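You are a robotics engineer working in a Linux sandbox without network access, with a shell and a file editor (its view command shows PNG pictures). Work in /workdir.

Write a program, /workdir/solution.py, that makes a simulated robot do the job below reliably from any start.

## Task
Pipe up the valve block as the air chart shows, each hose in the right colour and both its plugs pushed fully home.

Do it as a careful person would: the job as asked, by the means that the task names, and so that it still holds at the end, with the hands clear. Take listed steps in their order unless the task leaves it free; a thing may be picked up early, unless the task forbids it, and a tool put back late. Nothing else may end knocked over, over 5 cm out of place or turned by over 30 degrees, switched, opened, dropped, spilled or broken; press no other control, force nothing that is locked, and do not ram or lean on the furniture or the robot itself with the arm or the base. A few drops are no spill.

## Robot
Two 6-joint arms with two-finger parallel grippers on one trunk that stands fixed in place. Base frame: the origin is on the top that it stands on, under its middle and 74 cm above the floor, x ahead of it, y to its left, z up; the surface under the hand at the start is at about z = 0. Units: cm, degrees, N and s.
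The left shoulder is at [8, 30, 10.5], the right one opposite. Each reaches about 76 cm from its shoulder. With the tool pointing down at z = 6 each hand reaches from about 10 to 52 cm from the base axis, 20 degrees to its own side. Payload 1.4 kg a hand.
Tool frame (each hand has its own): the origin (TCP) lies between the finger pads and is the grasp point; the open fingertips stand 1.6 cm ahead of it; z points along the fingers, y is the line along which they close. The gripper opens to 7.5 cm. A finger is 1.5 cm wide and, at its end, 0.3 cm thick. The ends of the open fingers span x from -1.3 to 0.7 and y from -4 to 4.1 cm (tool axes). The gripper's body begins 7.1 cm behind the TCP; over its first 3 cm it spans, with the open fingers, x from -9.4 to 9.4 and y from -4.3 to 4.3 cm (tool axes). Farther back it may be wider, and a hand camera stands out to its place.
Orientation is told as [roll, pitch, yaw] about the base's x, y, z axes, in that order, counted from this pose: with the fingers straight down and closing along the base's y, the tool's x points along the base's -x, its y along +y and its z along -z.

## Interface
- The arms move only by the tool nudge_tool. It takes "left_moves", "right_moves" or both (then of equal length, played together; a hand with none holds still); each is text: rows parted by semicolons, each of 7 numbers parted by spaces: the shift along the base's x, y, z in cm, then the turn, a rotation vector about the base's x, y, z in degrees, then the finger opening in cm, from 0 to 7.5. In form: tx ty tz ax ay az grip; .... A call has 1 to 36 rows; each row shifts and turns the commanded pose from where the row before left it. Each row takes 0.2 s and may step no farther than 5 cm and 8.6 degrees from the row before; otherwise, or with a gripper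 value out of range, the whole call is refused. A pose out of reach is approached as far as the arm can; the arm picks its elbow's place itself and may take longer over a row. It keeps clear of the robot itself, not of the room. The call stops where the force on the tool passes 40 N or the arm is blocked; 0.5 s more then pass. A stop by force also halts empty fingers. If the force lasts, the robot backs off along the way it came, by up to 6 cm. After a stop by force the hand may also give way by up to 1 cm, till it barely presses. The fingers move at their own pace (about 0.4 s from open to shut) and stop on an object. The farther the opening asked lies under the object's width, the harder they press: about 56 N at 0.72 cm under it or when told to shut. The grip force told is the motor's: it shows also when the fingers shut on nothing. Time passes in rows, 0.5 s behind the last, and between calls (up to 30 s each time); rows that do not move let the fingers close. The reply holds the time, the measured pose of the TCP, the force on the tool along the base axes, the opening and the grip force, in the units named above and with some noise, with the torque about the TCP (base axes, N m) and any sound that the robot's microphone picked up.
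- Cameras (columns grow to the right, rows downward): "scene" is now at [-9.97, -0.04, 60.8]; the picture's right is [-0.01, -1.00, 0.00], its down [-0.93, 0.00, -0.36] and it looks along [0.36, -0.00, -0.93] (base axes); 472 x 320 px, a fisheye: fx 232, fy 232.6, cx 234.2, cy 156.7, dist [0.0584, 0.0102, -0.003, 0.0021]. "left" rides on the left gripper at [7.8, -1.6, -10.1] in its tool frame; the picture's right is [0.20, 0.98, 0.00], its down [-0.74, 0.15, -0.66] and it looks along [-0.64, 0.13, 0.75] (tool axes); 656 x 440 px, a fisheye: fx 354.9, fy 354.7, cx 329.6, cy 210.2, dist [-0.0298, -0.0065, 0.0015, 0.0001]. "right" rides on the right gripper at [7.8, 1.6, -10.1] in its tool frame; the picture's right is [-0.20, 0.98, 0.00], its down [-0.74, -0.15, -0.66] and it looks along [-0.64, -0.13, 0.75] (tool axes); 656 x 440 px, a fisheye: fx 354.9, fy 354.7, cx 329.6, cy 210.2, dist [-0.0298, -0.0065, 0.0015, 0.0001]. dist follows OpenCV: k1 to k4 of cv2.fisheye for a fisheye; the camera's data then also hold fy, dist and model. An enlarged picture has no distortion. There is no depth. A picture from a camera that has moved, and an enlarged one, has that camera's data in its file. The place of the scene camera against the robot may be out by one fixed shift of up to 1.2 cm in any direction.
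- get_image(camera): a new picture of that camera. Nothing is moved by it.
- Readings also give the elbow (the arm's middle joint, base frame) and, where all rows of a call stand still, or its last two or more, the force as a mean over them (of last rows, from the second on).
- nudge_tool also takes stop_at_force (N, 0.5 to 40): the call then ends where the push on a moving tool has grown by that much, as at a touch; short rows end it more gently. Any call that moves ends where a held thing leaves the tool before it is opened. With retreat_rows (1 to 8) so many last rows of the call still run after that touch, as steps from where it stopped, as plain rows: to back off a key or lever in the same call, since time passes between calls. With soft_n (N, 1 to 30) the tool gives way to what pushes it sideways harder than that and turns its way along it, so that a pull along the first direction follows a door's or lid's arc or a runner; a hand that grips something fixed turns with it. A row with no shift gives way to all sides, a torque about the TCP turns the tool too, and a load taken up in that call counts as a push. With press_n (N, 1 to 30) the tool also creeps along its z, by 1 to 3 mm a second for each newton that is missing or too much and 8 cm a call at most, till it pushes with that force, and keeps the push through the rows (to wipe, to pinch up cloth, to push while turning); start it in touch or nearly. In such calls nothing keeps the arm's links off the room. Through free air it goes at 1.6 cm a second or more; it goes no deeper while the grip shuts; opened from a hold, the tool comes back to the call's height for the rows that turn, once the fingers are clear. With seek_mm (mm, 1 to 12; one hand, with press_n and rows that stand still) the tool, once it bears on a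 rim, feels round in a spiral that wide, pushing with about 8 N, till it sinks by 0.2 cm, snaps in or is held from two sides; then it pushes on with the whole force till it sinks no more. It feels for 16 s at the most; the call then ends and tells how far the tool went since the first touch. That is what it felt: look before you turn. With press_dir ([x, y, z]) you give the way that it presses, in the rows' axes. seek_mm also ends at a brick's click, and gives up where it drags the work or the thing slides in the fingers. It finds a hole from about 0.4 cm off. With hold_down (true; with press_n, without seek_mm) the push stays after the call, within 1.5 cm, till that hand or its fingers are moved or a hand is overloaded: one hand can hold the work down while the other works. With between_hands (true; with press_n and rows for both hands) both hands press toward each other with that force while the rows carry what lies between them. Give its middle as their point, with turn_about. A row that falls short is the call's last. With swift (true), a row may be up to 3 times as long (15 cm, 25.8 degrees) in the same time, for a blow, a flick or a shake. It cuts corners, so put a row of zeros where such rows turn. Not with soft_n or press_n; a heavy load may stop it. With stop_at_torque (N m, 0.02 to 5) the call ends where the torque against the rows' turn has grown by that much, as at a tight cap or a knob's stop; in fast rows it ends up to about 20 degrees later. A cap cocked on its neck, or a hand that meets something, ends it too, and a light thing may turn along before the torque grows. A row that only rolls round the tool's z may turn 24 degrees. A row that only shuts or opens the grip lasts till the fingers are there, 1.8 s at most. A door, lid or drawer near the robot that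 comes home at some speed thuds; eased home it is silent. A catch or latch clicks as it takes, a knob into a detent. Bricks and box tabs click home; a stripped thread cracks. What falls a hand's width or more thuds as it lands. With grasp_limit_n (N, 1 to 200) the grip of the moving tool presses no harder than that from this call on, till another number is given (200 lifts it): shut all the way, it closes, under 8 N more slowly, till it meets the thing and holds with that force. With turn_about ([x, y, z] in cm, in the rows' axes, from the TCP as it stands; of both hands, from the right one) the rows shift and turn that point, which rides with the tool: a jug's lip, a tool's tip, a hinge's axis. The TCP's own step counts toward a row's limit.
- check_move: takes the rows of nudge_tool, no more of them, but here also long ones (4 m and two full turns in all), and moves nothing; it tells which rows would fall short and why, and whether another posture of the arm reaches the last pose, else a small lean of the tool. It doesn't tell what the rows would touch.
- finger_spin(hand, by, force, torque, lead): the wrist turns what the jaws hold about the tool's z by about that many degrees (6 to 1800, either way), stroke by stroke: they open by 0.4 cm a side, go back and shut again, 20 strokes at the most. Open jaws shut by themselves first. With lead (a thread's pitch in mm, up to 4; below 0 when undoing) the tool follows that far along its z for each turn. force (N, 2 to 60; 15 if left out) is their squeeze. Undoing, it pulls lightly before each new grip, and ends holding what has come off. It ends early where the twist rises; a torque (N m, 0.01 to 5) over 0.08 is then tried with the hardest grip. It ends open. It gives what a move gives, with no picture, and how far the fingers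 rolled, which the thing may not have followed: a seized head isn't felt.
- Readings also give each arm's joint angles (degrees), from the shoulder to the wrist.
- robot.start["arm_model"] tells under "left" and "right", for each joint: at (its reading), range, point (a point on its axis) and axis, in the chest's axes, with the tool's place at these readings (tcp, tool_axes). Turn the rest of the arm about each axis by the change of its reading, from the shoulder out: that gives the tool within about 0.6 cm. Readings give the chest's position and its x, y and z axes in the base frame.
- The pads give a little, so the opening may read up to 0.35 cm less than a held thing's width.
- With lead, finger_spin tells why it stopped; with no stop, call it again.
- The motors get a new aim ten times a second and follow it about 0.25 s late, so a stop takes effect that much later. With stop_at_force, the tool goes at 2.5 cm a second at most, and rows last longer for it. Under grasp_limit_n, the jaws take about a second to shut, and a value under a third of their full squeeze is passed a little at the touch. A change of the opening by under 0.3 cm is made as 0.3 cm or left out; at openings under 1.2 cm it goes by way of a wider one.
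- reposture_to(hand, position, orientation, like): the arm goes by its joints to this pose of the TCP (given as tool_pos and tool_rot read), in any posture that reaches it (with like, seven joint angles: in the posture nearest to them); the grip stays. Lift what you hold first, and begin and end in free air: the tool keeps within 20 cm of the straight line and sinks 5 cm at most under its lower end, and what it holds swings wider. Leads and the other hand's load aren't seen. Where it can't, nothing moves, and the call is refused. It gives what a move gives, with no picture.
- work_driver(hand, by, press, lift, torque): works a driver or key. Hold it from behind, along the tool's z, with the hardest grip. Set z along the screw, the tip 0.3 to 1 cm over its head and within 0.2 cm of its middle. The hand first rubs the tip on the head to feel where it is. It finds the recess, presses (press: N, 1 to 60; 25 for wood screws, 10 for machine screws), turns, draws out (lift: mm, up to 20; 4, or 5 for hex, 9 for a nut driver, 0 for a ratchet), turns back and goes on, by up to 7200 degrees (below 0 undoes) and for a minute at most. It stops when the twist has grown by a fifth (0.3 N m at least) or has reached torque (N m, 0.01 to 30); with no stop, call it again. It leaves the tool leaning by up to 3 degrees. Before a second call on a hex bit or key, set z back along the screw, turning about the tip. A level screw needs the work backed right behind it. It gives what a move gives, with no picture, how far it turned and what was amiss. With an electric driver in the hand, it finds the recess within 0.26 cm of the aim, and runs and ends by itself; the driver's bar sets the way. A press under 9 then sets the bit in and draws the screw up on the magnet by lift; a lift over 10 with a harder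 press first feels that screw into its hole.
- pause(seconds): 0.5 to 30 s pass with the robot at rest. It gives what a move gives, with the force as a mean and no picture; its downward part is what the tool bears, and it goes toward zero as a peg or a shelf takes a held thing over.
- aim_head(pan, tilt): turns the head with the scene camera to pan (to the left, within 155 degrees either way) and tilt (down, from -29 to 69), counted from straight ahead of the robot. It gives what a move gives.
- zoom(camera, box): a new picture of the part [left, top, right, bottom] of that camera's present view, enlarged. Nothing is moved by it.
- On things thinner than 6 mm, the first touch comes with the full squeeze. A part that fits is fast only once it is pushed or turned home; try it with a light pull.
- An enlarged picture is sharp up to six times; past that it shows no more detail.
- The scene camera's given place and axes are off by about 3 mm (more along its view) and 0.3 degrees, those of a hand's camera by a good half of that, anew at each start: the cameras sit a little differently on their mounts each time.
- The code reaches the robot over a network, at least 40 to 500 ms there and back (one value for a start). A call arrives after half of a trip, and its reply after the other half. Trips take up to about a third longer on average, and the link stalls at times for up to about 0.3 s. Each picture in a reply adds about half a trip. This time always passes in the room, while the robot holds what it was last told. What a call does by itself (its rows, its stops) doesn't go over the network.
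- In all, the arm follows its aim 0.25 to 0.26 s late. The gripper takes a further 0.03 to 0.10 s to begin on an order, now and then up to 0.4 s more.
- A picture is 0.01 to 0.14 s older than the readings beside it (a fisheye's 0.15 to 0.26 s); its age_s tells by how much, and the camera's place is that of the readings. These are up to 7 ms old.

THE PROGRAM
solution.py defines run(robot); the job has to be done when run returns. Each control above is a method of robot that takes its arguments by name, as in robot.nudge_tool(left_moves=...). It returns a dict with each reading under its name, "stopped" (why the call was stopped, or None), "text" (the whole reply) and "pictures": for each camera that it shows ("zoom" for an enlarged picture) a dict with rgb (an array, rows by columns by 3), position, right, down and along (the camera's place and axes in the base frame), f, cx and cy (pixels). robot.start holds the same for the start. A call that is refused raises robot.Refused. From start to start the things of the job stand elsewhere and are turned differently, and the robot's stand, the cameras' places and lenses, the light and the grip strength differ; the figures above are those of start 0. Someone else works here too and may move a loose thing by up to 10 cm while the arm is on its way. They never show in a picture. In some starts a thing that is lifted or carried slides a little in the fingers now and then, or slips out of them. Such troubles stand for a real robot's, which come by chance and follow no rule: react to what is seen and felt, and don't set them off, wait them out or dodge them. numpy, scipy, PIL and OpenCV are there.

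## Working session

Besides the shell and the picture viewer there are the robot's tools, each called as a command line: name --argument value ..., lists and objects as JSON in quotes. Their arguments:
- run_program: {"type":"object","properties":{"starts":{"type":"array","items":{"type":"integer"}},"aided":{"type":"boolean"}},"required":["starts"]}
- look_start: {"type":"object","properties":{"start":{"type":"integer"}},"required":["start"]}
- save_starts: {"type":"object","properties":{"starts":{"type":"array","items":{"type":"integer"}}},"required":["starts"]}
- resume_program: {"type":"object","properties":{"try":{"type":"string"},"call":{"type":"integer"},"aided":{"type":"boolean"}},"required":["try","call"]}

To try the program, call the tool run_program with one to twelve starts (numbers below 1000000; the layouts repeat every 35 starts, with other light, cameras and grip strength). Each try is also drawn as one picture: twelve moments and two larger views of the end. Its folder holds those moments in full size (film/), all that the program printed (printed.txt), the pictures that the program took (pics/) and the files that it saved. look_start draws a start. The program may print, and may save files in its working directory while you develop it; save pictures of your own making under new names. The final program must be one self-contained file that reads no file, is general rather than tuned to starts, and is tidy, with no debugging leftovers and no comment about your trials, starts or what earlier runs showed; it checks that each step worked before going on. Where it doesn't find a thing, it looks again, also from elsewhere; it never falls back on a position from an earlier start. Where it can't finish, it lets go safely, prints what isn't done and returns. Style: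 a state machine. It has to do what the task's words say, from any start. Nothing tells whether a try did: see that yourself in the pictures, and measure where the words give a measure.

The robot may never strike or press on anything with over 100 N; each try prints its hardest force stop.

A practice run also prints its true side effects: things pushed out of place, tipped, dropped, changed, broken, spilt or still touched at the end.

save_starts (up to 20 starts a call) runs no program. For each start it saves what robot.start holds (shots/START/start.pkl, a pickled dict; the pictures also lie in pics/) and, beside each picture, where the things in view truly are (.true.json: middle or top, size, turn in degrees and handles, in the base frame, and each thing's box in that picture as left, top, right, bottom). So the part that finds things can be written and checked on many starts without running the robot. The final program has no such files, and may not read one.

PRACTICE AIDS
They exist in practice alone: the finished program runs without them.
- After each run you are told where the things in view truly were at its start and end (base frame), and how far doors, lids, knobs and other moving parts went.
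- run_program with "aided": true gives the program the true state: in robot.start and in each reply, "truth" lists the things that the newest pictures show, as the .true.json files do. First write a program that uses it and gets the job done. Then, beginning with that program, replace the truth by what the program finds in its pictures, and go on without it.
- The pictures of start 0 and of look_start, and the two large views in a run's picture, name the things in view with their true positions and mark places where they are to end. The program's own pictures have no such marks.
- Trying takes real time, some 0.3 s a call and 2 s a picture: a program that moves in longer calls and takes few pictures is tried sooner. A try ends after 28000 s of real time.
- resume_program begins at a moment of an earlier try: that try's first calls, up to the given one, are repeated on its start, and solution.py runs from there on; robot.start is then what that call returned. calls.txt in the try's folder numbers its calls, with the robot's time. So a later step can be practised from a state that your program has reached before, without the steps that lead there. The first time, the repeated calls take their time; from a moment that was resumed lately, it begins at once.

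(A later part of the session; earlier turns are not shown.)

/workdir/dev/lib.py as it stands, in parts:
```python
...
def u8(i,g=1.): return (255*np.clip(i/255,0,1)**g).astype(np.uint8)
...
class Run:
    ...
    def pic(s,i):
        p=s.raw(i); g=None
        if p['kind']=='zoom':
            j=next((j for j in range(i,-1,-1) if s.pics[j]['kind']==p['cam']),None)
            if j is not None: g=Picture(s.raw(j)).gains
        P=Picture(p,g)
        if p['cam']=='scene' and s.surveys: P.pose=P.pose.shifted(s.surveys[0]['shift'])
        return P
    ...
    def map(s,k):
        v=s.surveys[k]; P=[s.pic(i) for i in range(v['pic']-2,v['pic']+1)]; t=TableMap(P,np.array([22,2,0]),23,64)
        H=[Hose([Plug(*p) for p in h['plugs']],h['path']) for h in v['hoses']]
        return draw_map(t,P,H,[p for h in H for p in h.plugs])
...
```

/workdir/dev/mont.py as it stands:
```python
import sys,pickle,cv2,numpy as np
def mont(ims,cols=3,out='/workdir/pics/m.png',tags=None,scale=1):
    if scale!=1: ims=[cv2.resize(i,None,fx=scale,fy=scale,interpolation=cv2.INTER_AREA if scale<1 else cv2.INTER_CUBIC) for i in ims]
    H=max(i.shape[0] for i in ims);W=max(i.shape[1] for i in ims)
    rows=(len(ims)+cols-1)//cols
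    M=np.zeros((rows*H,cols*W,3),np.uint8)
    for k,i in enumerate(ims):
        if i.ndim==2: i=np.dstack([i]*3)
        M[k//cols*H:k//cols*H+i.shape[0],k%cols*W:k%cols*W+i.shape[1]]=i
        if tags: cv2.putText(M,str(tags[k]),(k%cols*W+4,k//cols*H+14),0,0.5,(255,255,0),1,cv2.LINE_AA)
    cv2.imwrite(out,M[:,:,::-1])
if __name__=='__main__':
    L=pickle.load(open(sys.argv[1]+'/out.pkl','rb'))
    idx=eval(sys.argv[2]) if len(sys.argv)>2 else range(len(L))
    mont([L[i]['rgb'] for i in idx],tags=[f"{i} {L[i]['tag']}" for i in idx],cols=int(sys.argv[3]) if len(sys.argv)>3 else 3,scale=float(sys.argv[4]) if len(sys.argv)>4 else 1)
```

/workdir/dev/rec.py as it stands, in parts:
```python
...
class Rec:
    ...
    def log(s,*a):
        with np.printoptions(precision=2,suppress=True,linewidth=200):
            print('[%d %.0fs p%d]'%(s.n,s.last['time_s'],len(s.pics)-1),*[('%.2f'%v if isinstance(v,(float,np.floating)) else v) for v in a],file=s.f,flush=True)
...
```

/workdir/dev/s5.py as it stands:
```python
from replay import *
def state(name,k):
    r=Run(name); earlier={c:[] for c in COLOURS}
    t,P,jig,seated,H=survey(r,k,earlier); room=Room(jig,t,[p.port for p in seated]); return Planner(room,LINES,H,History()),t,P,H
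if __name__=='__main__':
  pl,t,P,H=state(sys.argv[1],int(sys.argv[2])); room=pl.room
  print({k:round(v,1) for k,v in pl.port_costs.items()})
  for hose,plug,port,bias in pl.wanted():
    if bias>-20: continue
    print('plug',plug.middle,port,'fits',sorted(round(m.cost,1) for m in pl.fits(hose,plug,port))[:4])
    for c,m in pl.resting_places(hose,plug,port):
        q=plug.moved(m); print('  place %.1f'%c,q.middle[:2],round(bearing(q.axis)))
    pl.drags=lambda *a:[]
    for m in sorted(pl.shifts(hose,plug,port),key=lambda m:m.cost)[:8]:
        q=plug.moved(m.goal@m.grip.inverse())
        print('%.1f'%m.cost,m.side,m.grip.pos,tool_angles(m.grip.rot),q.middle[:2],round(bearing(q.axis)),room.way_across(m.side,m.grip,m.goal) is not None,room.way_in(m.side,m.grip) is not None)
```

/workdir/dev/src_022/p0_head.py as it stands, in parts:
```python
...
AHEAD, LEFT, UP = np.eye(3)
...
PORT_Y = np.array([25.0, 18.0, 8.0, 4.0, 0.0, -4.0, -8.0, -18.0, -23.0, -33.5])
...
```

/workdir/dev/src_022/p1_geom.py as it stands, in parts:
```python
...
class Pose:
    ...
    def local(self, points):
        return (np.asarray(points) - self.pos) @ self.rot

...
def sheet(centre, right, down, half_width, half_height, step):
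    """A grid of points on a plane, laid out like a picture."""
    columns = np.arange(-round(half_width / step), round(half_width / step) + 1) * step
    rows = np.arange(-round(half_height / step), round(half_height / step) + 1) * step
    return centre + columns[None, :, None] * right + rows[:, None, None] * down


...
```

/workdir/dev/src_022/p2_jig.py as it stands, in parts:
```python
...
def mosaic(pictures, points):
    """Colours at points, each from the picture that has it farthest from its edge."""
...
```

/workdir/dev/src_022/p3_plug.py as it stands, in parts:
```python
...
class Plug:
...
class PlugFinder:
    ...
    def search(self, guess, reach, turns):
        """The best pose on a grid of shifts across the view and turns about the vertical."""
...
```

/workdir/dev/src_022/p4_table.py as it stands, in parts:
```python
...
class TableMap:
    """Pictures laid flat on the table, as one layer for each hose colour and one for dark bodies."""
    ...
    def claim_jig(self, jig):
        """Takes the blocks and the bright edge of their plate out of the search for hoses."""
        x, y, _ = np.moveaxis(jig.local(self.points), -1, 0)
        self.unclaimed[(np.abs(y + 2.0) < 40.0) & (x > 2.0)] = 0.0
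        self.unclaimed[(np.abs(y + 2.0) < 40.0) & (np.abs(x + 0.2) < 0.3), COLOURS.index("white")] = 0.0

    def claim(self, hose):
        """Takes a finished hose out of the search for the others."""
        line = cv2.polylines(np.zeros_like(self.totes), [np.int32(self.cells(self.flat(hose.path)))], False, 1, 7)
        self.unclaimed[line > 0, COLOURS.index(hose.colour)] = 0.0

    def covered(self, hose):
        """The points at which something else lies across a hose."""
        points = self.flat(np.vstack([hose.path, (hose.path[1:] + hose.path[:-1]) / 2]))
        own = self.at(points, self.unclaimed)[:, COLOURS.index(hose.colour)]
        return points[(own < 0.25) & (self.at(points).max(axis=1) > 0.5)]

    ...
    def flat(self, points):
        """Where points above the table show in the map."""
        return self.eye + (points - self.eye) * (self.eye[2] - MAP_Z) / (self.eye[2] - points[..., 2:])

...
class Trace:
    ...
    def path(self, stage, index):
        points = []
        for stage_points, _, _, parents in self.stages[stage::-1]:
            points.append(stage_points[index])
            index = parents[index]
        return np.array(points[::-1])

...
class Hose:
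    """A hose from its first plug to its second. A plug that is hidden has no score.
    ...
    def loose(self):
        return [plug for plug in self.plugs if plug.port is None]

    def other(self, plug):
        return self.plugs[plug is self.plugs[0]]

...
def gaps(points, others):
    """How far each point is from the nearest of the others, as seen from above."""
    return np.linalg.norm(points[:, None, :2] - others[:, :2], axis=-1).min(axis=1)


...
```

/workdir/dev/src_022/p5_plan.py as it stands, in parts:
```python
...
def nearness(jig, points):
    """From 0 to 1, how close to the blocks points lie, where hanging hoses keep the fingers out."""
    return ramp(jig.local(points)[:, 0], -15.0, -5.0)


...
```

```bash
cd /workdir/dev; cat m2.py; cat u2.py; python m2.py "[('022_start189',k) for k in (0,2,4,5,6,8)]"
```

```text
from lib import *
ims=[]
for name,k in eval(sys.argv[1]):
    im=Run(name).map(k)[:, 200:1080].copy(); cv2.putText(im,'%s %d'%(name,k),(5,450),0,0.7,(255,255,0),2); ims.append(im)
if len(ims)%2: ims.append(ims[0]*0)
cv2.imwrite('/workdir/pics/m.png',np.vstack([np.hstack(ims[i:i+2]) for i in range(0,len(ims),2)])[...,::-1])
"""planner choice at surveys where a new hose is begun: old (from log) and new"""
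from s5 import *
def one(name):
    r=Run(name); out=[]; earlier={c:[] for c in COLOURS}
    for k in eval(sys.argv[2]):
        if k>=len(r.surveys): break
        t,P,jig,seated,H=survey(r,k,earlier); pl=Planner(Room(jig,t,[p.port for p in seated]),LINES,H,History())
        W=sorted(pl.wanted(),key=lambda w:w[3]); m=pl.next_move()
        out.append('%s %d -> %s | '%(name,k,m and '%s %s (%.0f,%.0f) p%s %.1f'%(m.kind,m.plug.colour[0],*m.plug.middle[:2],m.port,m.cost))+' '.join('%s(%.0f,%.0f)p%d:%.1f'%(p.colour[0],*p.middle[:2],q,b) for h,p,q,b in W[:8]))
    return out
if __name__=='__main__':
    import multiprocessing as mp
    names=sorted(d[14:] for g in sys.argv[1].split(',') for d in glob.glob('/workdir/runs/'+g))
    with mp.Pool(2) as pool:
        for o in pool.imap(one,names): print('\n'.join(o),flush=True)
```

View /workdir/pics/m.png

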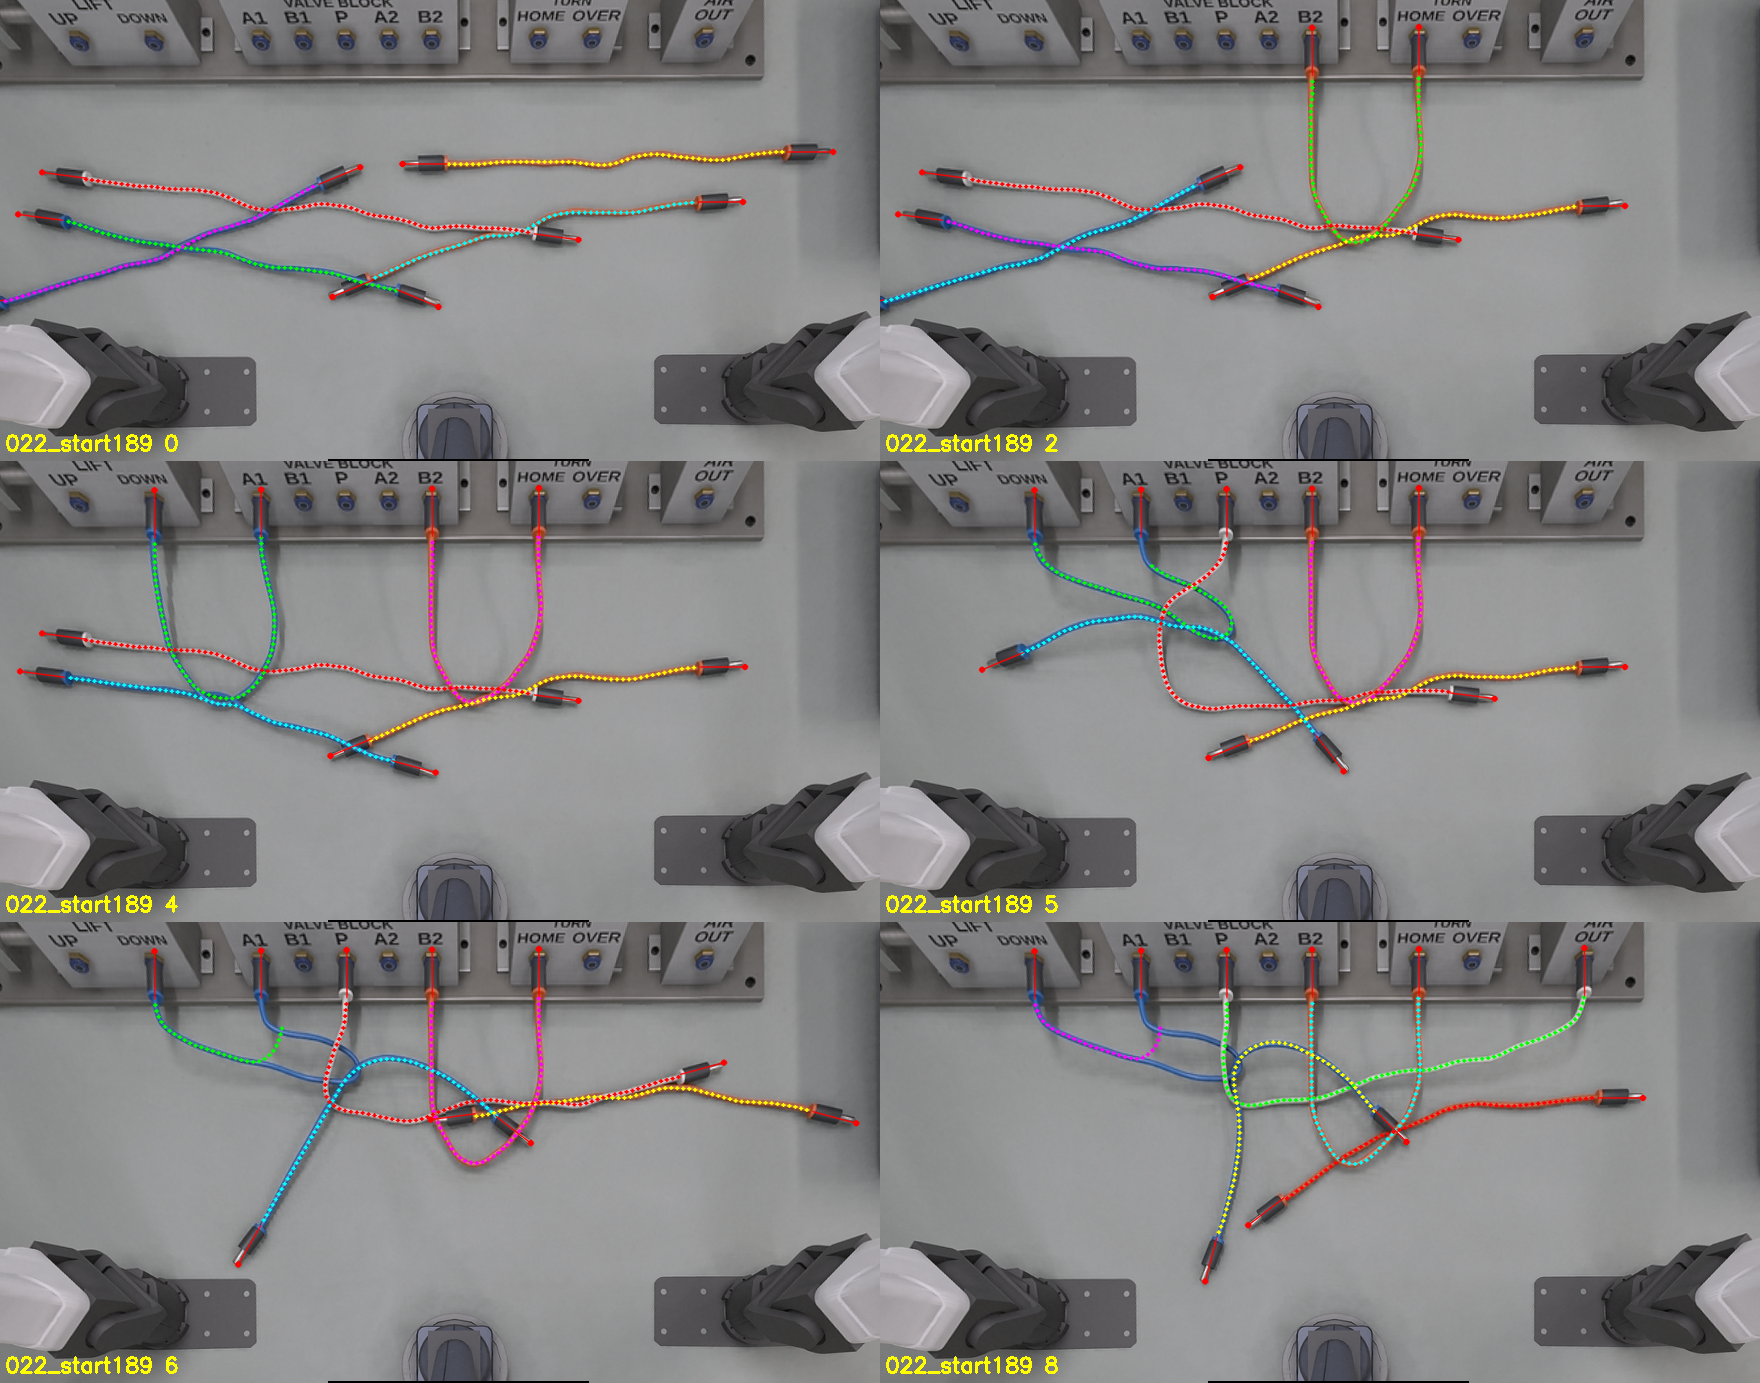

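```bash
cd /workdir/dev; cat s5.py | head -40; cat lib.py | head -70; cat rec.py
```

```text
from replay import *
def state(name,k):
    r=Run(name); earlier={c:[] for c in COLOURS}
    t,P,jig,seated,H=survey(r,k,earlier); room=Room(jig,t,[p.port for p in seated]); return Planner(room,LINES,H,History()),t,P,H
if __name__=='__main__':
  pl,t,P,H=state(sys.argv[1],int(sys.argv[2])); room=pl.room
  print({k:round(v,1) for k,v in pl.port_costs.items()})
  for hose,plug,port,bias in pl.wanted():
    if bias>-20: continue
    print('plug',plug.middle,port,'fits',sorted(round(m.cost,1) for m in pl.fits(hose,plug,port))[:4])
    for c,m in pl.resting_places(hose,plug,port):
        q=plug.moved(m); print('  place %.1f'%c,q.middle[:2],round(bearing(q.axis)))
    pl.drags=lambda *a:[]
    for m in sorted(pl.shifts(hose,plug,port),key=lambda m:m.cost)[:8]:
        q=plug.moved(m.goal@m.grip.inverse())
        print('%.1f'%m.cost,m.side,m.grip.pos,tool_angles(m.grip.rot),q.middle[:2],round(bearing(q.axis)),room.way_across(m.side,m.grip,m.goal) is not None,room.way_in(m.side,m.grip) is not None)
import glob,pickle,sys,time
sys.path.insert(0,'/workdir/dev')
from mont import mont
def note(*a): pass
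for _f in sorted(glob.glob('/workdir/dev/src/p*.py')): exec(compile(open(_f).read(),_f,'exec'))
np.set_printoptions(precision=2,suppress=True,linewidth=170)
def load(r): return pickle.load(open(glob.glob('/workdir/runs/'+r)[0]+'/out.pkl','rb'))
def u8(i,g=1.): return (255*np.clip(i/255,0,1)**g).astype(np.uint8)
def draw_plug(pic,plug,outline,half=170,g=0.6):
    im=u8(pic.rgb,g).copy(); pts,_=PlugFinder(pic,plug.colour,outline).edges(plug.middle[None],plug.axis[None])
    for q in pic.pixels(pts[0]): cv2.circle(im,tuple((q*8).astype(int)),9,(0,255,0),-1,cv2.LINE_AA,3)
    c=pic.pixels(plug.at(2.7)); 
    return cv2.getRectSubPix(im,(2*half,2*half),(float(c[0]),float(c[1])))
def tool_of(p):
    h=p['cam']; rd=p['read']
    return Pose(np.array(rd[h+'_tool_pos']),Rotation.from_euler('xyz',rd[h+'_tool_rot'],degrees=True).as_matrix()@TOOL_DOWN)
def true_plugs(truth):
    out=[]
    for k,t in enumerate(truth):
        if 'plug' in t['name']: out.append((t['name'].split()[0],np.array(t['centre'])))
    return out
def draw_map(table,pics,hoses=(),plugs=()):
    im=u8(mosaic(pics,table.points),0.8).copy()
    px=lambda p:tuple((((table.flat(np.asarray(p))-table.points[0,0])[1::-1]/MAP_STEP)*8).astype(int))
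    for k,h in enumerate(hoses):
        for q in h.path: cv2.circle(im,px(q),12,[(0,255,0),(255,0,255),(0,255,255),(255,255,0),(255,0,0)][k%5],-1,cv2.LINE_AA,3)
    for p in plugs:
        cv2.line(im,px(p.at(0)),px(p.at(4.5)),(255,0,0),1,cv2.LINE_AA,3); cv2.circle(im,px(p.at(0)),20,(255,0,0),-1,cv2.LINE_AA,3)
    return np.ascontiguousarray(im[::-1,::-1])
class Run:
    def __init__(s,r):
        s.dir=glob.glob('/workdir/runs/'+r)[0]; d=pickle.load(open(s.dir+'/rec.pkl','rb')); s.pics=d['pics']; s.surveys=d['surveys']
        s.files=sorted([f for f in glob.glob(s.dir+'/pics/*.png') if not f.split('/')[-1].startswith('000')],key=lambda f:int(f.split('/')[-1].split('_')[0]))
    def raw(s,i):
        p=dict(s.pics[i]); p['rgb']=cv2.imread(s.files[i])[...,::-1]; return p
    def pic(s,i):
        p=s.raw(i); g=None
        if p['kind']=='zoom':
            j=next((j for j in range(i,-1,-1) if s.pics[j]['kind']==p['cam']),None)
            if j is not None: g=Picture(s.raw(j)).gains
        P=Picture(p,g)
        if p['cam']=='scene' and s.surveys: P.pose=P.pose.shifted(s.surveys[0]['shift'])
        return P
    def show(s,idx,cols=3,scale=1,g=0.7,out='/workdir/pics/m.png'):
        mont([u8(s.pic(i).rgb,g) for i in idx],cols,out,['%d %s'%(i,s.pics[i]['tag']) for i in idx],scale)
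    def map(s,k):
        v=s.surveys[k]; P=[s.pic(i) for i in range(v['pic']-2,v['pic']+1)]; t=TableMap(P,np.array([22,2,0]),23,64)
        H=[Hose([Plug(*p) for p in h['plugs']],h['path']) for h in v['hoses']]
        return draw_map(t,P,H,[p for h in H for p in h.plugs])
def marks_of(r):
    P=[r.pic(i) for i in range(1,8)]; jig=Pose(*r.surveys[0]['jig'])
    return jig,face_landmarks(P[3:6],jig),chart_landmarks(P[6],jig)
def tool_pose(r,i):
    side=r.pics[i]['cam']; return tool_of(r.pics[i])


import pickle as _pk
def note(*a):
    if Rec.me: Rec.me.log(*a)
def note_survey(job):
    R=Rec.me
    if not R: return
    for h in job.hoses: R.log('  hose',h.plugs[0].colour,[(p.port if p.port is not None else (round(float(p.middle[0]),1),round(float(p.middle[1]),1),round(float(bearing(p.axis))),round(float(p.score),2))) for p in h.plugs],h.verdict)
    R.surveys.append(dict(pic=len(R.pics)-1,hoses=[dict(path=h.path,plugs=[(p.colour,p.middle,p.axis,p.score,p.port) for p in h.plugs]) for h in job.hoses],jig=(job.jig.pos,job.jig.rot),shift=job.rig.head_shift,home=set(job.home)))
    T={}
    for p in R.pics[-3:]:
        for t in p['truth'] or []:
            if 'plug' in t['name']: T[tuple(t['centre'])]=t['name'][0]
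    if T: R.log('  TRUE',' '.join('%s(%.1f,%.1f,%.1f)'%(n,*c) for c,n in sorted(T.items(),key=lambda i:(i[1],-i[0][1]))))
    R.save()
class Rec:
    """Development wrapper: keeps pictures, readings and notes."""
    me=None
    def __init__(s,robot):
        s.r=robot; s.start=robot.start; s.Refused=robot.Refused; s.last=robot.start; s.pics=[]; s.n=0; s.tag=''
        s.f=open('log.txt','w'); s.truth=None; Rec.me=s; s.surveys=[]
    def __getattr__(s,name):
        def call(**k):
            r=getattr(s.r,name)(**k); s.n+=1
            if 'left_tool_pos' in r: s.last=r
            if r.get('truth'): s.truth=r['truth']
            for c,p in r.get('pictures',{}).items():
                p={a:b for a,b in p.items() if a!='rgb'}; p.update(tag=s.tag,kind=c,cam=k.get('camera'),truth=r.get('truth'),call=s.n,read={a:b for a,b in s.last.items() if a not in('pictures','truth','arm_model','text')})
                s.pics.append(p)
            if name=='nudge_tool':
                for h in('left','right'):
                    if h+'_moves' in k:
                        extra=[l[:150] for l in r['text'].split('\n') if not l.startswith(('left_','right_','chest','head','time_s','left joints','right joints','stops so far'))]
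                        s.log('   .',h,'n',k[h+'_moves'].count(';')+1,r[h+'_tool_pos'],r[h+'_tool_rot'],'F',r.get(h+'_mean force',r[h+'_contact_force']),'w',r[h+'_grip_width'],{a:b for a,b in k.items() if 'moves' not in a} or '',extra or '')
            return r
        return call
    def log(s,*a):
        with np.printoptions(precision=2,suppress=True,linewidth=200):
            print('[%d %.0fs p%d]'%(s.n,s.last['time_s'],len(s.pics)-1),*[('%.2f'%v if isinstance(v,(float,np.floating)) else v) for v in a],file=s.f,flush=True)
    def save(s):
        _pk.dump(dict(pics=s.pics,surveys=s.surveys),open('rec.pkl','wb'))
DEV_TUG=[]
def dev_tug(job):
    trip=job.trip
    if trip.move.kind=='fit' and trip.move.port in DEV_TUG:
        t=Thrust(job.rig,job.side,trip.held.at(0.0),-job.jig.rot[:,0]); d0=job.tip_offset(job.locate_hand())[0]
        for f in (6,9,11,12,13,14,15):
            t.bear(f,0.0)
            if job.tip_offset(job.locate_hand())[0]<d0-0.12: break
        t.relax(); job.tip_offset(job.locate_hand())
```

```bash
cd /workdir/dev; cat > w2.py <<'EOF'
from lib import *
import re
def one(name):
    r=Run(name); out=[]; L=open(r.dir+'/log.txt').read().split('\n')
    k=-1; moves=[]
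    for l in L:
        if 'STATE survey' in l: k+=1
        m=re.search(r'MOVE (\w+) \S+ (\w+) (\w+) \[(.*?)\].* port (\w+)',l)
        if m: moves.append((k,m[1],m[3],np.array(m[4].split(),float),m[5]))
    def hoses(k): return [Hose([Plug(*p) for p in h['plugs']],h['path']) for h in r.surveys[k]['hoses']]
    for n,(k,kind,col,mid,port) in enumerate(moves):
        if kind!='fit' or k>=len(r.surveys): continue
        H=hoses(k); hose,plug=min(((h,p) for h in H for p in h.plugs),key=lambda hp:np.linalg.norm(hp[1].middle-mid))
        v=r.surveys[k]; jig=Pose(*v['jig']); P=[r.pic(i) for i in range(v['pic']-2,v['pic']+1)]; t=TableMap(P,np.array([22,2,0]),23,64)
        t.claim_jig(jig)
        done=[h for h in H if not h.loose()]
        for h in done: t.claim(h)
        cov=t.covered(hose); other=hose.other(plug)
        if not len(cov): continue
        hooks=(jig.local(cov)[:,1]-PORT_Y[int(port)])*np.sign(plug.middle[1]-other.middle[1])
        fin=np.array([bool(done) and gaps(c[None],t.flat(np.vstack([h.path for h in done])))[0]<1.0 for c in cov])
        if hooks.max()<2: continue
        out.append('%s k%d %s p%s loose%d hooks %.1f near %.2f | fin %.1f near %.2f x %.1f | moves %d/%d'%(name,k,col[0],port,len(hose.loose()),hooks.max(),nearness(jig,cov).max(),hooks[fin].max(initial=0),nearness(jig,cov[fin]).max(initial=0),jig.local(cov[fin])[:,0].max(initial=-30),n,len(moves)))
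    return out
if __name__=='__main__':
    import multiprocessing as mp
    names=sorted(d[14:] for g in sys.argv[1].split(',') for d in glob.glob('/workdir/runs/'+g))
    with mp.Pool(2) as pool:
        for o in pool.imap(one,names):
            if o: print('\n'.join(o),flush=True)
EOF
time python w2.py '018_*,019_*,020_*,021_*,022_*'
```

```text
018_start18 k21 w p4 loose2 hooks 19.0 near 0.00 | fin 0.0 near 0.00 x -30.0 | moves 21/48
018_start18 k46 w p9 loose1 hooks 58.6 near 0.96 | fin 52.8 near 0.43 x -10.7 | moves 46/48
018_start18 k47 w p9 loose1 hooks 58.6 near 0.43 | fin 52.8 near 0.43 x -10.7 | moves 47/48
018_start35 k4 o p7 loose2 hooks 4.3 near 0.69 | fin 4.3 near 0.69 x -8.1 | moves 4/17
018_start35 k7 w p4 loose2 hooks 18.8 near 0.58 | fin 18.8 near 0.58 x -9.2 | moves 7/17
018_start38 k4 o p6 loose2 hooks 6.9 near 0.00 | fin 0.0 near 0.00 x -30.0 | moves 4/15
018_start49 k6 w p4 loose2 hooks 20.9 near 0.39 | fin 20.9 near 0.39 x -11.1 | moves 6/11
018_start49 k10 w p4 loose2 hooks 17.6 near 0.29 | fin 17.6 near 0.29 x -12.1 | moves 10/11
018_start51 k44 w p9 loose1 hooks 48.2 near 0.00 | fin 0.0 near 0.00 x -30.0 | moves 44/45
018_start76 k11 b p1 loose2 hooks 8.1 near 1.00 | fin 8.1 near 1.00 x -3.7 | moves 11/17
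018_start76 k13 b p1 loose2 hooks 5.3 near 0.64 | fin 5.3 near 0.64 x -8.6 | moves 13/17
019_start38 k4 o p6 loose2 hooks 6.8 near 0.00 | fin 0.0 near 0.00 x -30.0 | moves 4/14
019_start49 k6 w p4 loose2 hooks 20.9 near 0.39 | fin 20.9 near 0.39 x -11.1 | moves 6/11
019_start73 k5 o p6 loose2 hooks 6.6 near 0.00 | fin 0.0 near 0.00 x -30.0 | moves 5/15
019_start76 k11 b p1 loose2 hooks 8.2 near 1.00 | fin 8.2 near 1.00 x -3.8 | moves 11/18
019_start84 k5 w p4 loose2 hooks 19.4 near 0.39 | fin 19.4 near 0.39 x -11.1 | moves 5/16
019_start86 k14 w p4 loose2 hooks 17.6 near 0.08 | fin 17.6 near 0.08 x -14.2 | moves 14/26
019_start86 k15 w p4 loose2 hooks 17.6 near 0.07 | fin 17.6 near 0.07 x -14.3 | moves 15/26
020_start105 k4 o p7 loose2 hooks 4.2 near 0.69 | fin 4.2 near 0.69 x -8.1 | moves 4/26
020_start105 k9 o p6 loose1 hooks 7.2 near 0.28 | fin 7.2 near 0.17 x -13.3 | moves 9/26
020_start105 k11 w p4 loose2 hooks 19.8 near 1.00 | fin 19.8 near 1.00 x -4.1 | moves 11/26
020_start109 k2 o p6 loose2 hooks 6.5 near 0.00 | fin 0.0 near 0.00 x -30.0 | moves 2/14
020_start109 k3 o p7 loose1 hooks 2.1 near 0.13 | fin 0.0 near 0.13 x -13.7 | moves 3/14
020_start109 k11 b p1 loose2 hooks 8.1 near 1.00 | fin 8.1 near 1.00 x -4.5 | moves 11/14
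020_start110 k10 b p2 loose1 hooks 11.4 near 1.00 | fin 11.4 near 1.00 x -4.6 | moves 10/14
020_start114 k12 w p4 loose2 hooks 18.4 near 0.83 | fin 18.4 near 0.83 x -6.7 | moves 12/15
020_start115 k2 b p1 loose2 hooks 8.0 near 1.00 | fin 8.0 near 1.00 x -5.0 | moves 2/13
020_start120 k4 w p4 loose2 hooks 21.9 near 0.52 | fin 21.9 near 0.52 x -9.8 | moves 4/13
020_start124 k5 o p7 loose2 hooks 11.5 near 0.14 | fin 0.0 near 0.00 x -30.0 | moves 5/14
021_start144 k2 o p5 loose2 hooks 2.0 near 0.00 | fin 0.0 near 0.00 x -30.0 | moves 2/11
021_start149 k16 o p8 loose2 hooks 5.1 near 0.40 | fin 5.1 near 0.40 x -11.0 | moves 16/18
021_start154 k4 w p4 loose2 hooks 19.4 near 0.38 | fin 19.4 near 0.38 x -11.2 | moves 4/23
021_start155 k4 w p4 loose2 hooks 21.9 near 0.51 | fin 21.9 near 0.51 x -9.9 | moves 4/17
022_start175 k6 w p4 loose2 hooks 18.8 near 0.52 | fin 18.8 near 0.52 x -9.8 | moves 6/11
022_start189 k4 w p4 loose2 hooks 18.5 near 0.38 | fin 18.5 near 0.38 x -11.2 | moves 4/29
real	2m19.615s
user	3m58.468s
sys	0m7.893s
```

```bash
cd /workdir/dev; cat m3.py; python m3.py "[('022_start175',6),('022_start175',7),('022_start175',9),('021_start155',4),('021_start155',5),('021_start155',7),('020_start114',12),('020_start114',13),('020_start114',14),('019_start84',5),('019_start84',6),('019_start84',9)]"
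```

```text
from s5 import *
ims=[]
for name,k in eval(sys.argv[1]):
    pl,t,P,H=state(name,k); im=draw_map(t,P,H,[p for h in H for p in h.plugs]); m=pl.next_move()
    px=lambda p:(int(im.shape[1]-1-t.cells(p)[0]),int(im.shape[0]-1-t.cells(p)[1]))
    if m:
        cv2.circle(im,px(m.grip.pos),9,(255,255,255),2); cv2.arrowedLine(im,px(m.grip.pos),px(m.goal.pos),(255,255,255),2,tipLength=.1)
        if m.laid: cv2.line(im,px(m.laid.at(0)),px(m.laid.at(4.5)),(0,0,0),4)
    im=im[:,200:1080].copy(); cv2.putText(im,'%s %d %s'%(name,k,'%s %s %.1f %s'%(m.kind,m.side,m.cost,tool_angles(m.grip.rot).round()) if m else None),(5,im.shape[0]-10),0,0.7,(255,255,0),2); ims.append(im)
if len(ims)%2: ims.append(ims[0]*0)
cv2.imwrite('/workdir/pics/m.png',np.vstack([np.hstack(ims[i:i+2]) for i in range(0,len(ims),2)])[...,::-1])
```

View /workdir/pics/m.png

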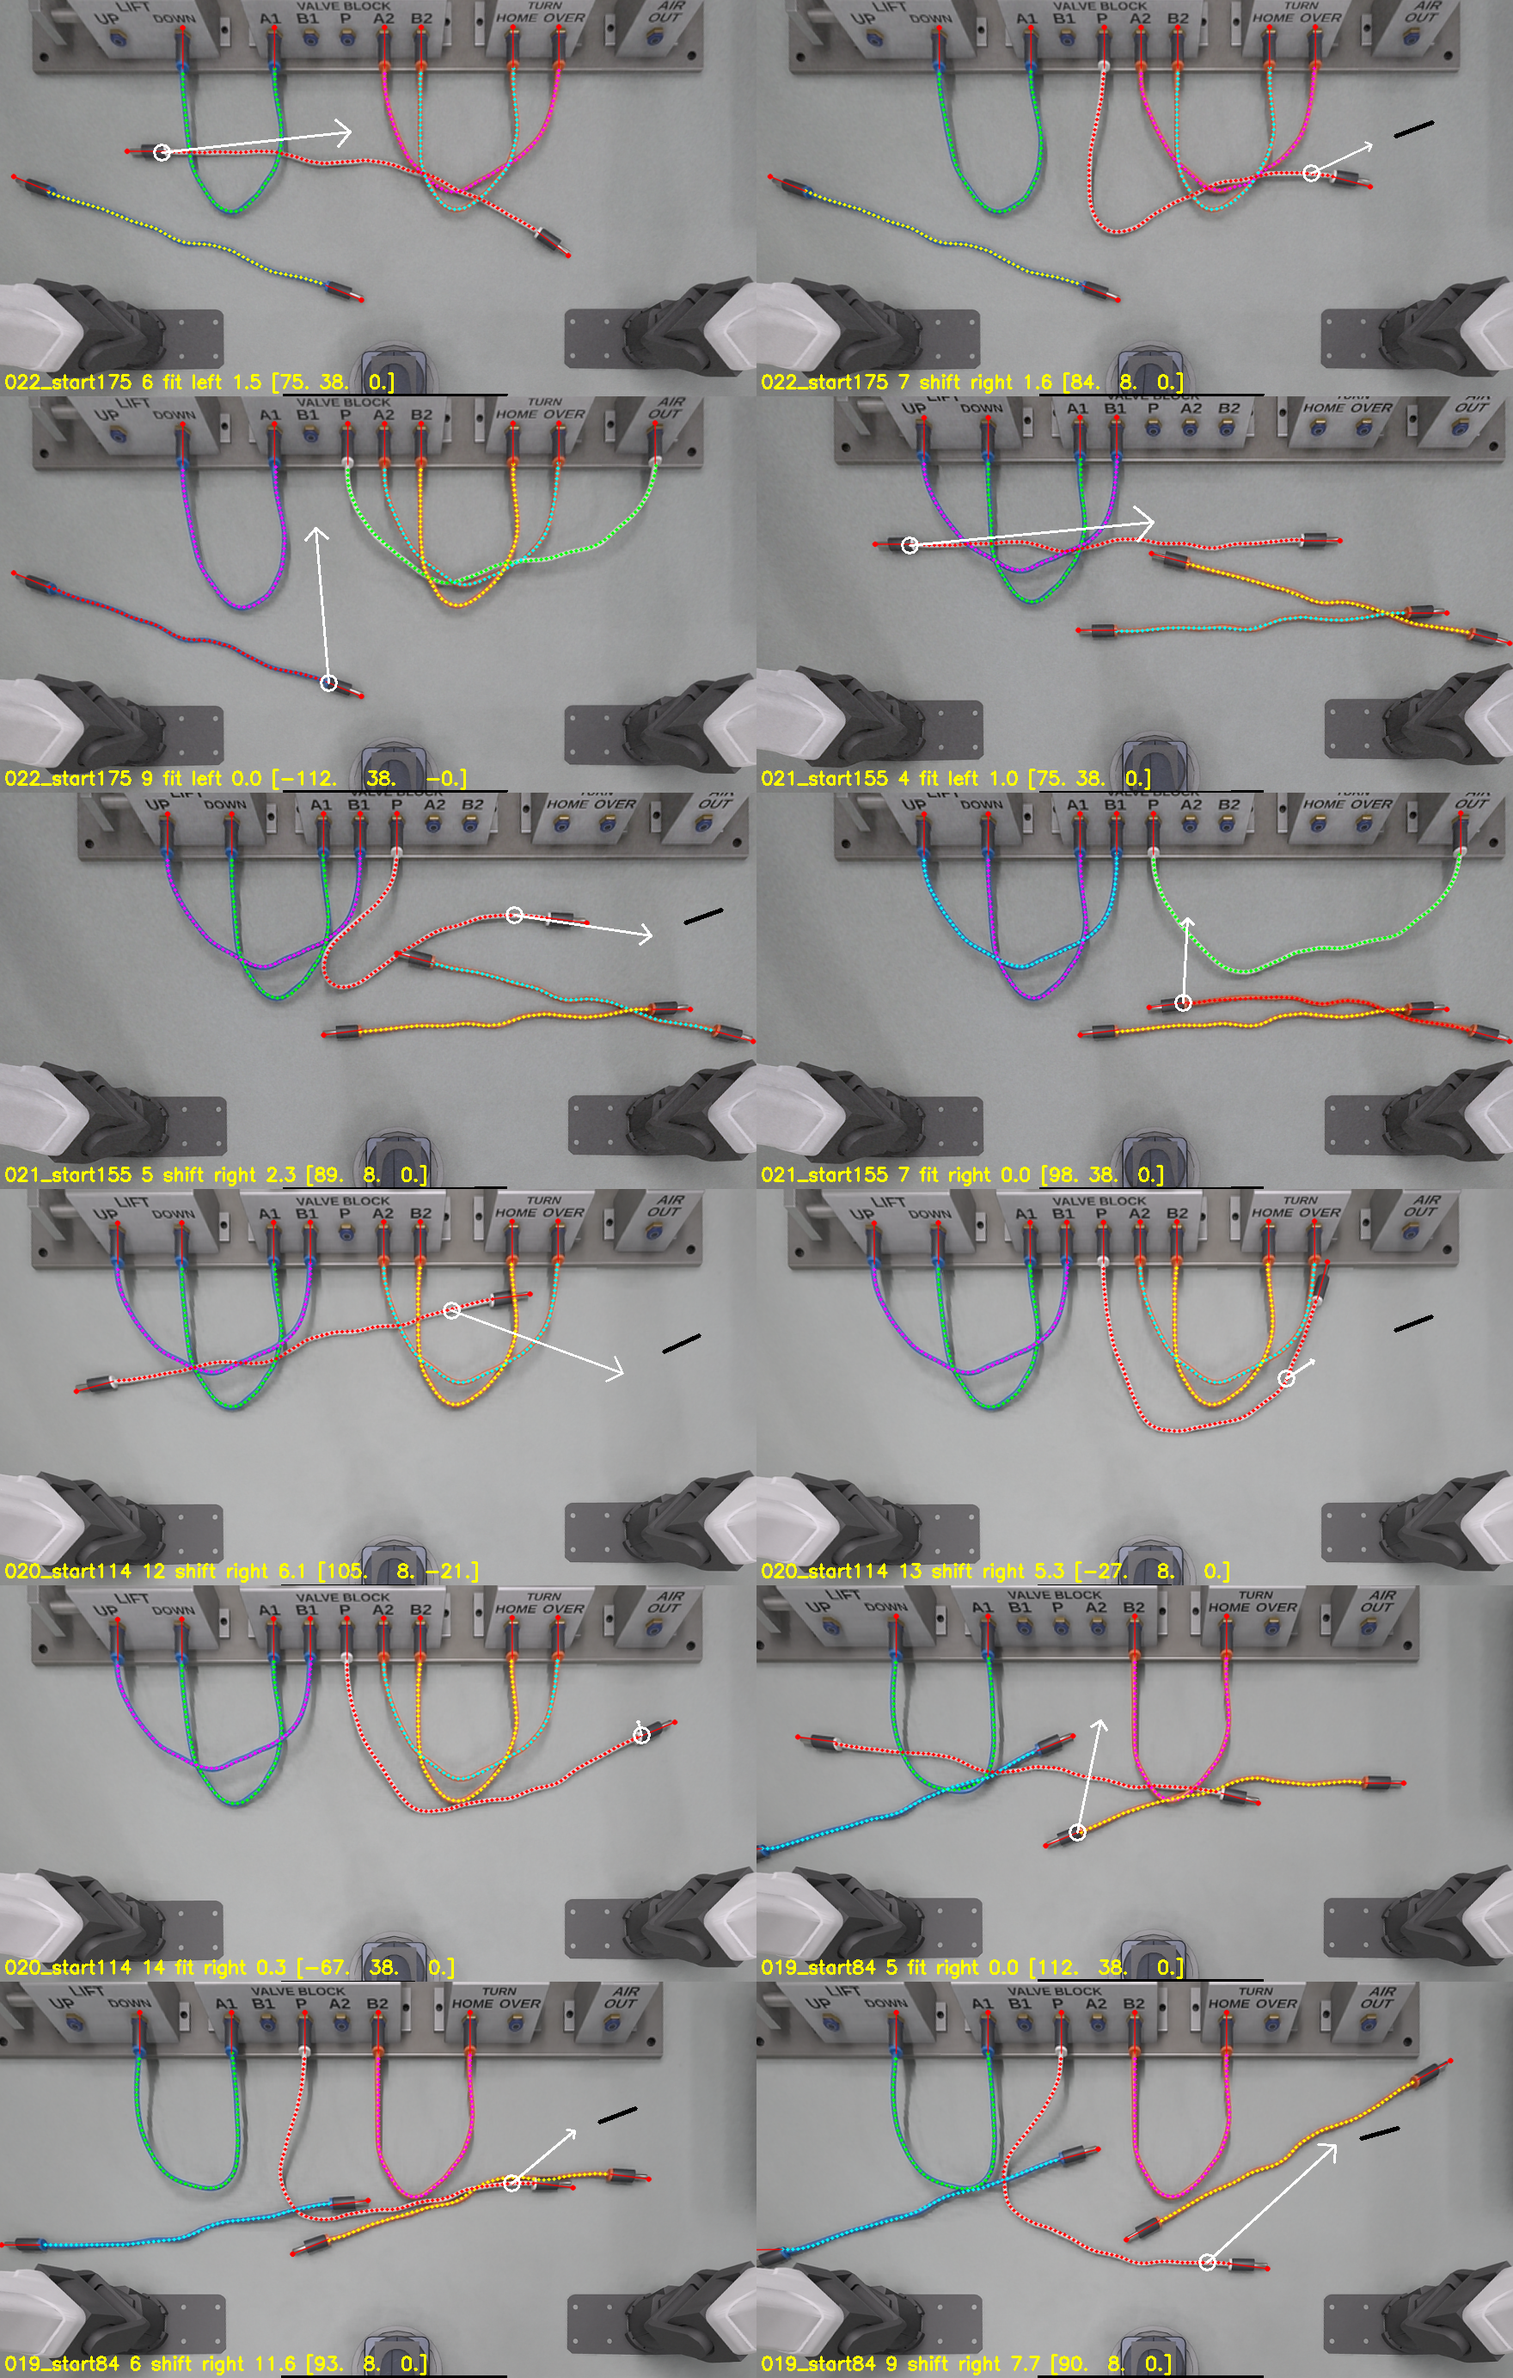

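```bash
cd /workdir/dev; python u2.py '022_start189,021_start154,019_start84' "[2,3,4]"; cat > w3.py <<'EOF'
from s5 import *
pl,t,P,H=state(sys.argv[1],int(sys.argv[2]))
for h in H:
    print(h.colour,[p.port if p.port is not None else p.middle[:2] for p in h.plugs],'covered',h.covered[:,:2].round(1).tolist())
im=u8(mosaic(P,sheet(np.array([22,26,0.6]),-LEFT,-AHEAD,24,11,0.035)),0.8)
cv2.imwrite('/workdir/pics/m.png',im[...,::-1])
EOF
python w3.py 022_start189 2
```

```text
019_start84 2 -> fit o (28,3) p6 0.1 | o(28,3)p6:2.9 o(29,-36)p7:2.9 o(28,3)p5:4.5 o(29,-36)p8:4.5 b(27,11)p3:10.8 b(14,48)p0:14.5 o(16,10)p6:15.9 o(24,-27)p7:15.9
019_start84 3 -> fit o (25,-28) p7 3.8 | o(25,-28)p7:-40.0 b(27,11)p3:10.8 b(14,48)p0:14.5 w(20,-10)p9:27.8 w(27,39)p4:28.5
019_start84 4 -> fit o (25,-28) p7 1.2 | o(25,-28)p7:-40.0 b(27,11)p3:10.8 b(14,48)p0:14.5 w(20,-10)p9:26.7 w(27,39)p4:27.4
021_start154 2 -> fit b (15,47) p1 0.3 | b(15,47)p1:4.9 b(27,12)p2:4.9 b(24,41)p1:7.1 b(15,4)p2:7.1 o(16,11)p5:7.2 o(24,-26)p8:7.2 b(15,47)p0:7.6 b(27,12)p3:7.6
021_start154 3 -> fit b (28,9) p2 1.2 | b(28,9)p2:-40.0 o(16,10)p5:8.6 o(24,-26)p8:8.6 w(21,-10)p9:20.9 w(28,39)p4:25.3
021_start154 4 -> fit w (28,39) p4 0.0 | w(21,-10)p9:5.9 w(28,39)p4:6.5 o(17,10)p5:7.2 o(24,-26)p8:7.2 b(24,41)p0:7.7 b(15,3)p3:7.7
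022_start189 2 -> fit b (27,12) p2 1.1 | b(14,48)p1:4.9 b(27,12)p2:4.9 o(16,11)p5:7.2 o(24,-26)p8:7.2 b(23,42)p1:7.2 b(15,4)p2:7.2 b(14,48)p0:7.6 b(27,12)p3:7.6
022_start189 3 -> fit b (15,45) p1 0.4 | b(15,45)p1:-40.0 o(16,11)p5:7.2 o(24,-26)p8:7.2 w(21,-10)p9:9.4 w(27,40)p4:11.8
022_start189 4 -> fit w (27,40) p4 0.0 | w(21,-10)p9:6.4 w(27,40)p4:6.8 o(16,11)p5:7.2 o(24,-26)p8:7.2 b(24,42)p0:7.6 b(14,5)p3:7.6
orange [6, 7] covered [[36.9, 2.8], [36.3, 2.8], [35.7, 2.8], [35.1, 2.9], [34.5, 2.9], [33.9, 3.0], [33.3, 3.0], [32.7, 3.0], [32.1, 3.0], [31.5, 3.0], [30.9, 3.0], [30.3, 3.0], [29.7, 3.0], [29.1, 3.0], [28.5, 3.0], [27.9, 2.9], [27.3, 2.8], [26.7, 2.8], [26.1, 2.7], [25.5, 2.6], [25.0, 2.4], [24.4, 2.1], [23.9, 1.8], [23.4, 1.5], [22.9, 1.2], [22.3, 0.9], [21.9, 0.6], [21.4, 0.2], [21.1, -0.3], [20.9, -0.9], [20.8, -1.5], [20.9, -2.1], [21.1, -2.7], [21.4, -3.2], [21.7, -3.7], [22.1, -4.1], [22.6, -4.5], [23.1, -4.9], [23.6, -5.2], [24.0, -5.6], [24.5, -5.9], [25.0, -6.3], [25.5, -6.6], [26.0, -7.0], [26.5, -7.3], [27.1, -7.5], [27.6, -7.7], [28.2, -7.8], [28.8, -7.9], [29.4, -8.0], [30.0, -8.0], [30.6, -8.0], [31.2, -8.0], [31.8, -8.0], [32.4, -7.9], [33.0, -7.8], [33.6, -7.8], [34.2, -7.8], [34.8, -7.8], [35.4, -7.8], [36.0, -7.8], [36.6, -7.8], [37.2, -7.8], [36.6, 2.8], [36.0, 2.8], [35.4, 2.8], [34.8, 2.9], [34.2, 3.0], [33.6, 3.0], [33.0, 3.0], [32.4, 3.0], [31.8, 3.0], [31.2, 3.0], [30.6, 3.0], [30.0, 3.0], [29.4, 3.0], [28.8, 3.0], [28.2, 2.9], [27.6, 2.9], [27.0, 2.8], [26.4, 2.7], [25.8, 2.6], [25.2, 2.5], [24.7, 2.3], [24.2, 2.0], [23.6, 1.7], [23.1, 1.4], [22.6, 1.1], [22.1, 0.7], [21.6, 0.4], [21.2, -0.1], [21.0, -0.6], [20.9, -1.2], [20.9, -1.8], [21.0, -2.4], [21.2, -2.9], [21.6, -3.4], [21.9, -3.9], [22.4, -4.3], [22.8, -4.7], [23.3, -5.0], [23.8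, -5.4], [24.3, -5.7], [24.8, -6.1], [25.3, -6.4], [25.8, -6.8], [26.3, -7.1], [26.8, -7.4], [27.4, -7.6], [27.9, -7.7], [28.5, -7.9], [29.1, -8.0], [29.7, -8.0], [30.3, -8.0], [30.9, -8.0], [31.5, -8.0], [32.1, -7.9], [32.7, -7.9], [33.3, -7.8], [33.9, -7.8], [34.5, -7.8], [35.1, -7.8], [35.7, -7.8], [36.3, -7.8], [36.9, -7.8]]
blue [array([23.27, 41.95]), array([15.19,  4.29])] covered []
blue [array([27.41, 12.09]), array([14.46, 47.73])] covered []
orange [array([ 24.4 , -26.15]), array([16.19, 10.71])] covered [[22.0, -6.4], [21.5, -4.1], [21.5, -3.5], [21.5, -2.9], [21.1, -1.1], [20.9, -0.6], [22.1, -6.6], [21.9, -6.1], [21.5, -3.8], [21.5, -3.2], [21.2, -1.4], [21.0, -0.8], [20.8, -0.3]]
white [array([27.47, 39.55]), array([21.33, -9.55])] covered [[24.1, 19.2], [24.1, 18.6], [24.2, 18.0], [22.4, 1.0], [22.2, -3.8], [24.1, 18.9], [24.2, 18.3], [22.1, -4.1]]
```

View /workdir/pics/m.png

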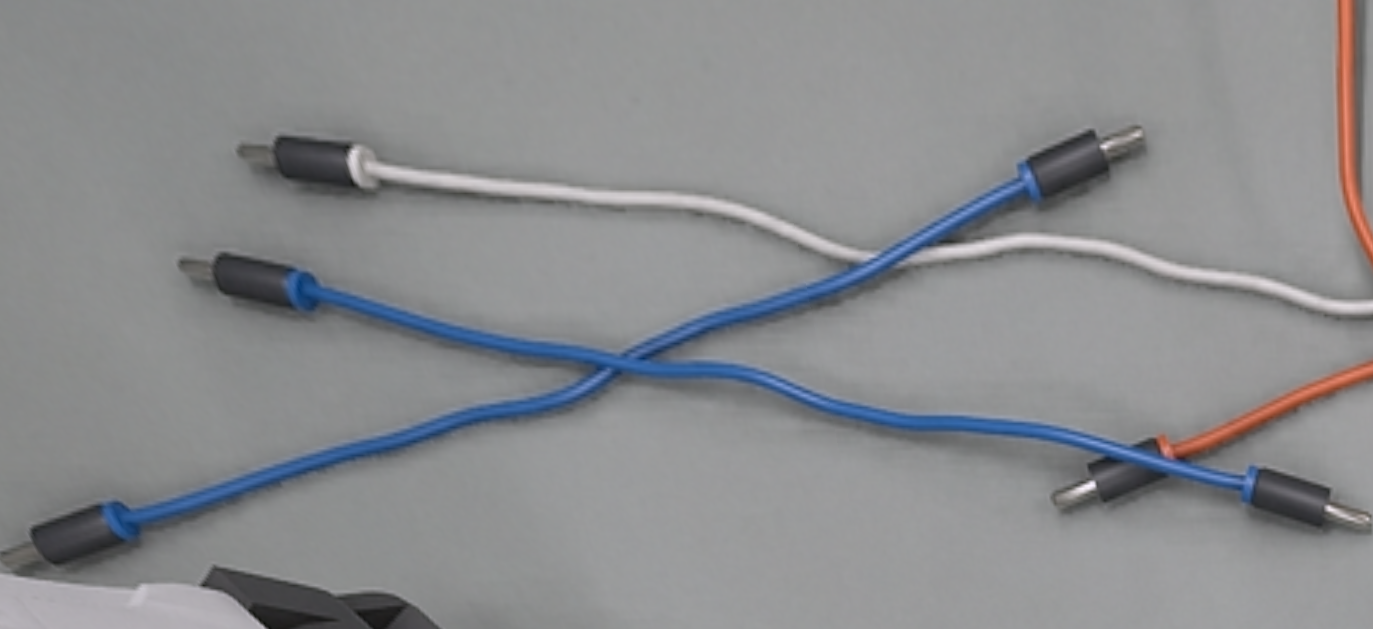

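```bash
cd /workdir/dev; cat > w4.py <<'EOF'
from lib import *
def one(name):
    r=Run(name); out=[]
    v=r.surveys[0]; H=[Hose([Plug(*p) for p in h['plugs']],h['path']) for h in v['hoses']]
    P=None
    for a,b in itertools.combinations(H,2):
        if a.colour!=b.colour: continue
        g=np.linalg.norm(a.path[:,None,:2]-b.path[:,:2],axis=-1)
        if g.min()>0.45: continue
        if P is None: P=[r.pic(i) for i in range(v['pic']-2,v['pic']+1)]
        i,j=np.unravel_index(g.argmin(),g.shape); c=a.path[i]
        out.append(dict(name=name,a=a.path,b=b.path,c=c,col=a.colour,patch=mosaic(P,sheet(c,LEFT,AHEAD,4,4,0.1)),fine=mosaic(P,sheet(c,LEFT,AHEAD,4,4,0.04))))
    return out
if __name__=='__main__':
    import multiprocessing as mp
    names=sorted(d[14:] for g in sys.argv[1].split(',') for d in glob.glob('/workdir/runs/'+g))
    with mp.Pool(2) as pool: R=[o for l in pool.map(one,names) for o in l]
    R.sort(key=lambda o:(int(o['name'].split('start')[1])%35,o['col']))
    pickle.dump(R,open('cross.pkl','wb')); print(len(R))
    mont([u8(o['fine'],0.8)[::-1,::-1].copy() for o in R],8,'/workdir/pics/m.png',['%d L%d'%(k,int(o['name'].split('start')[1])%35) for k,o in enumerate(R)],1.0)
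EOF
time python w4.py '016_*,017_*,018_*,019_*,020_*,021_*,022_*'
```

```text
16
real	0m3.299s
user	0m4.195s
sys	0m0.356s
```

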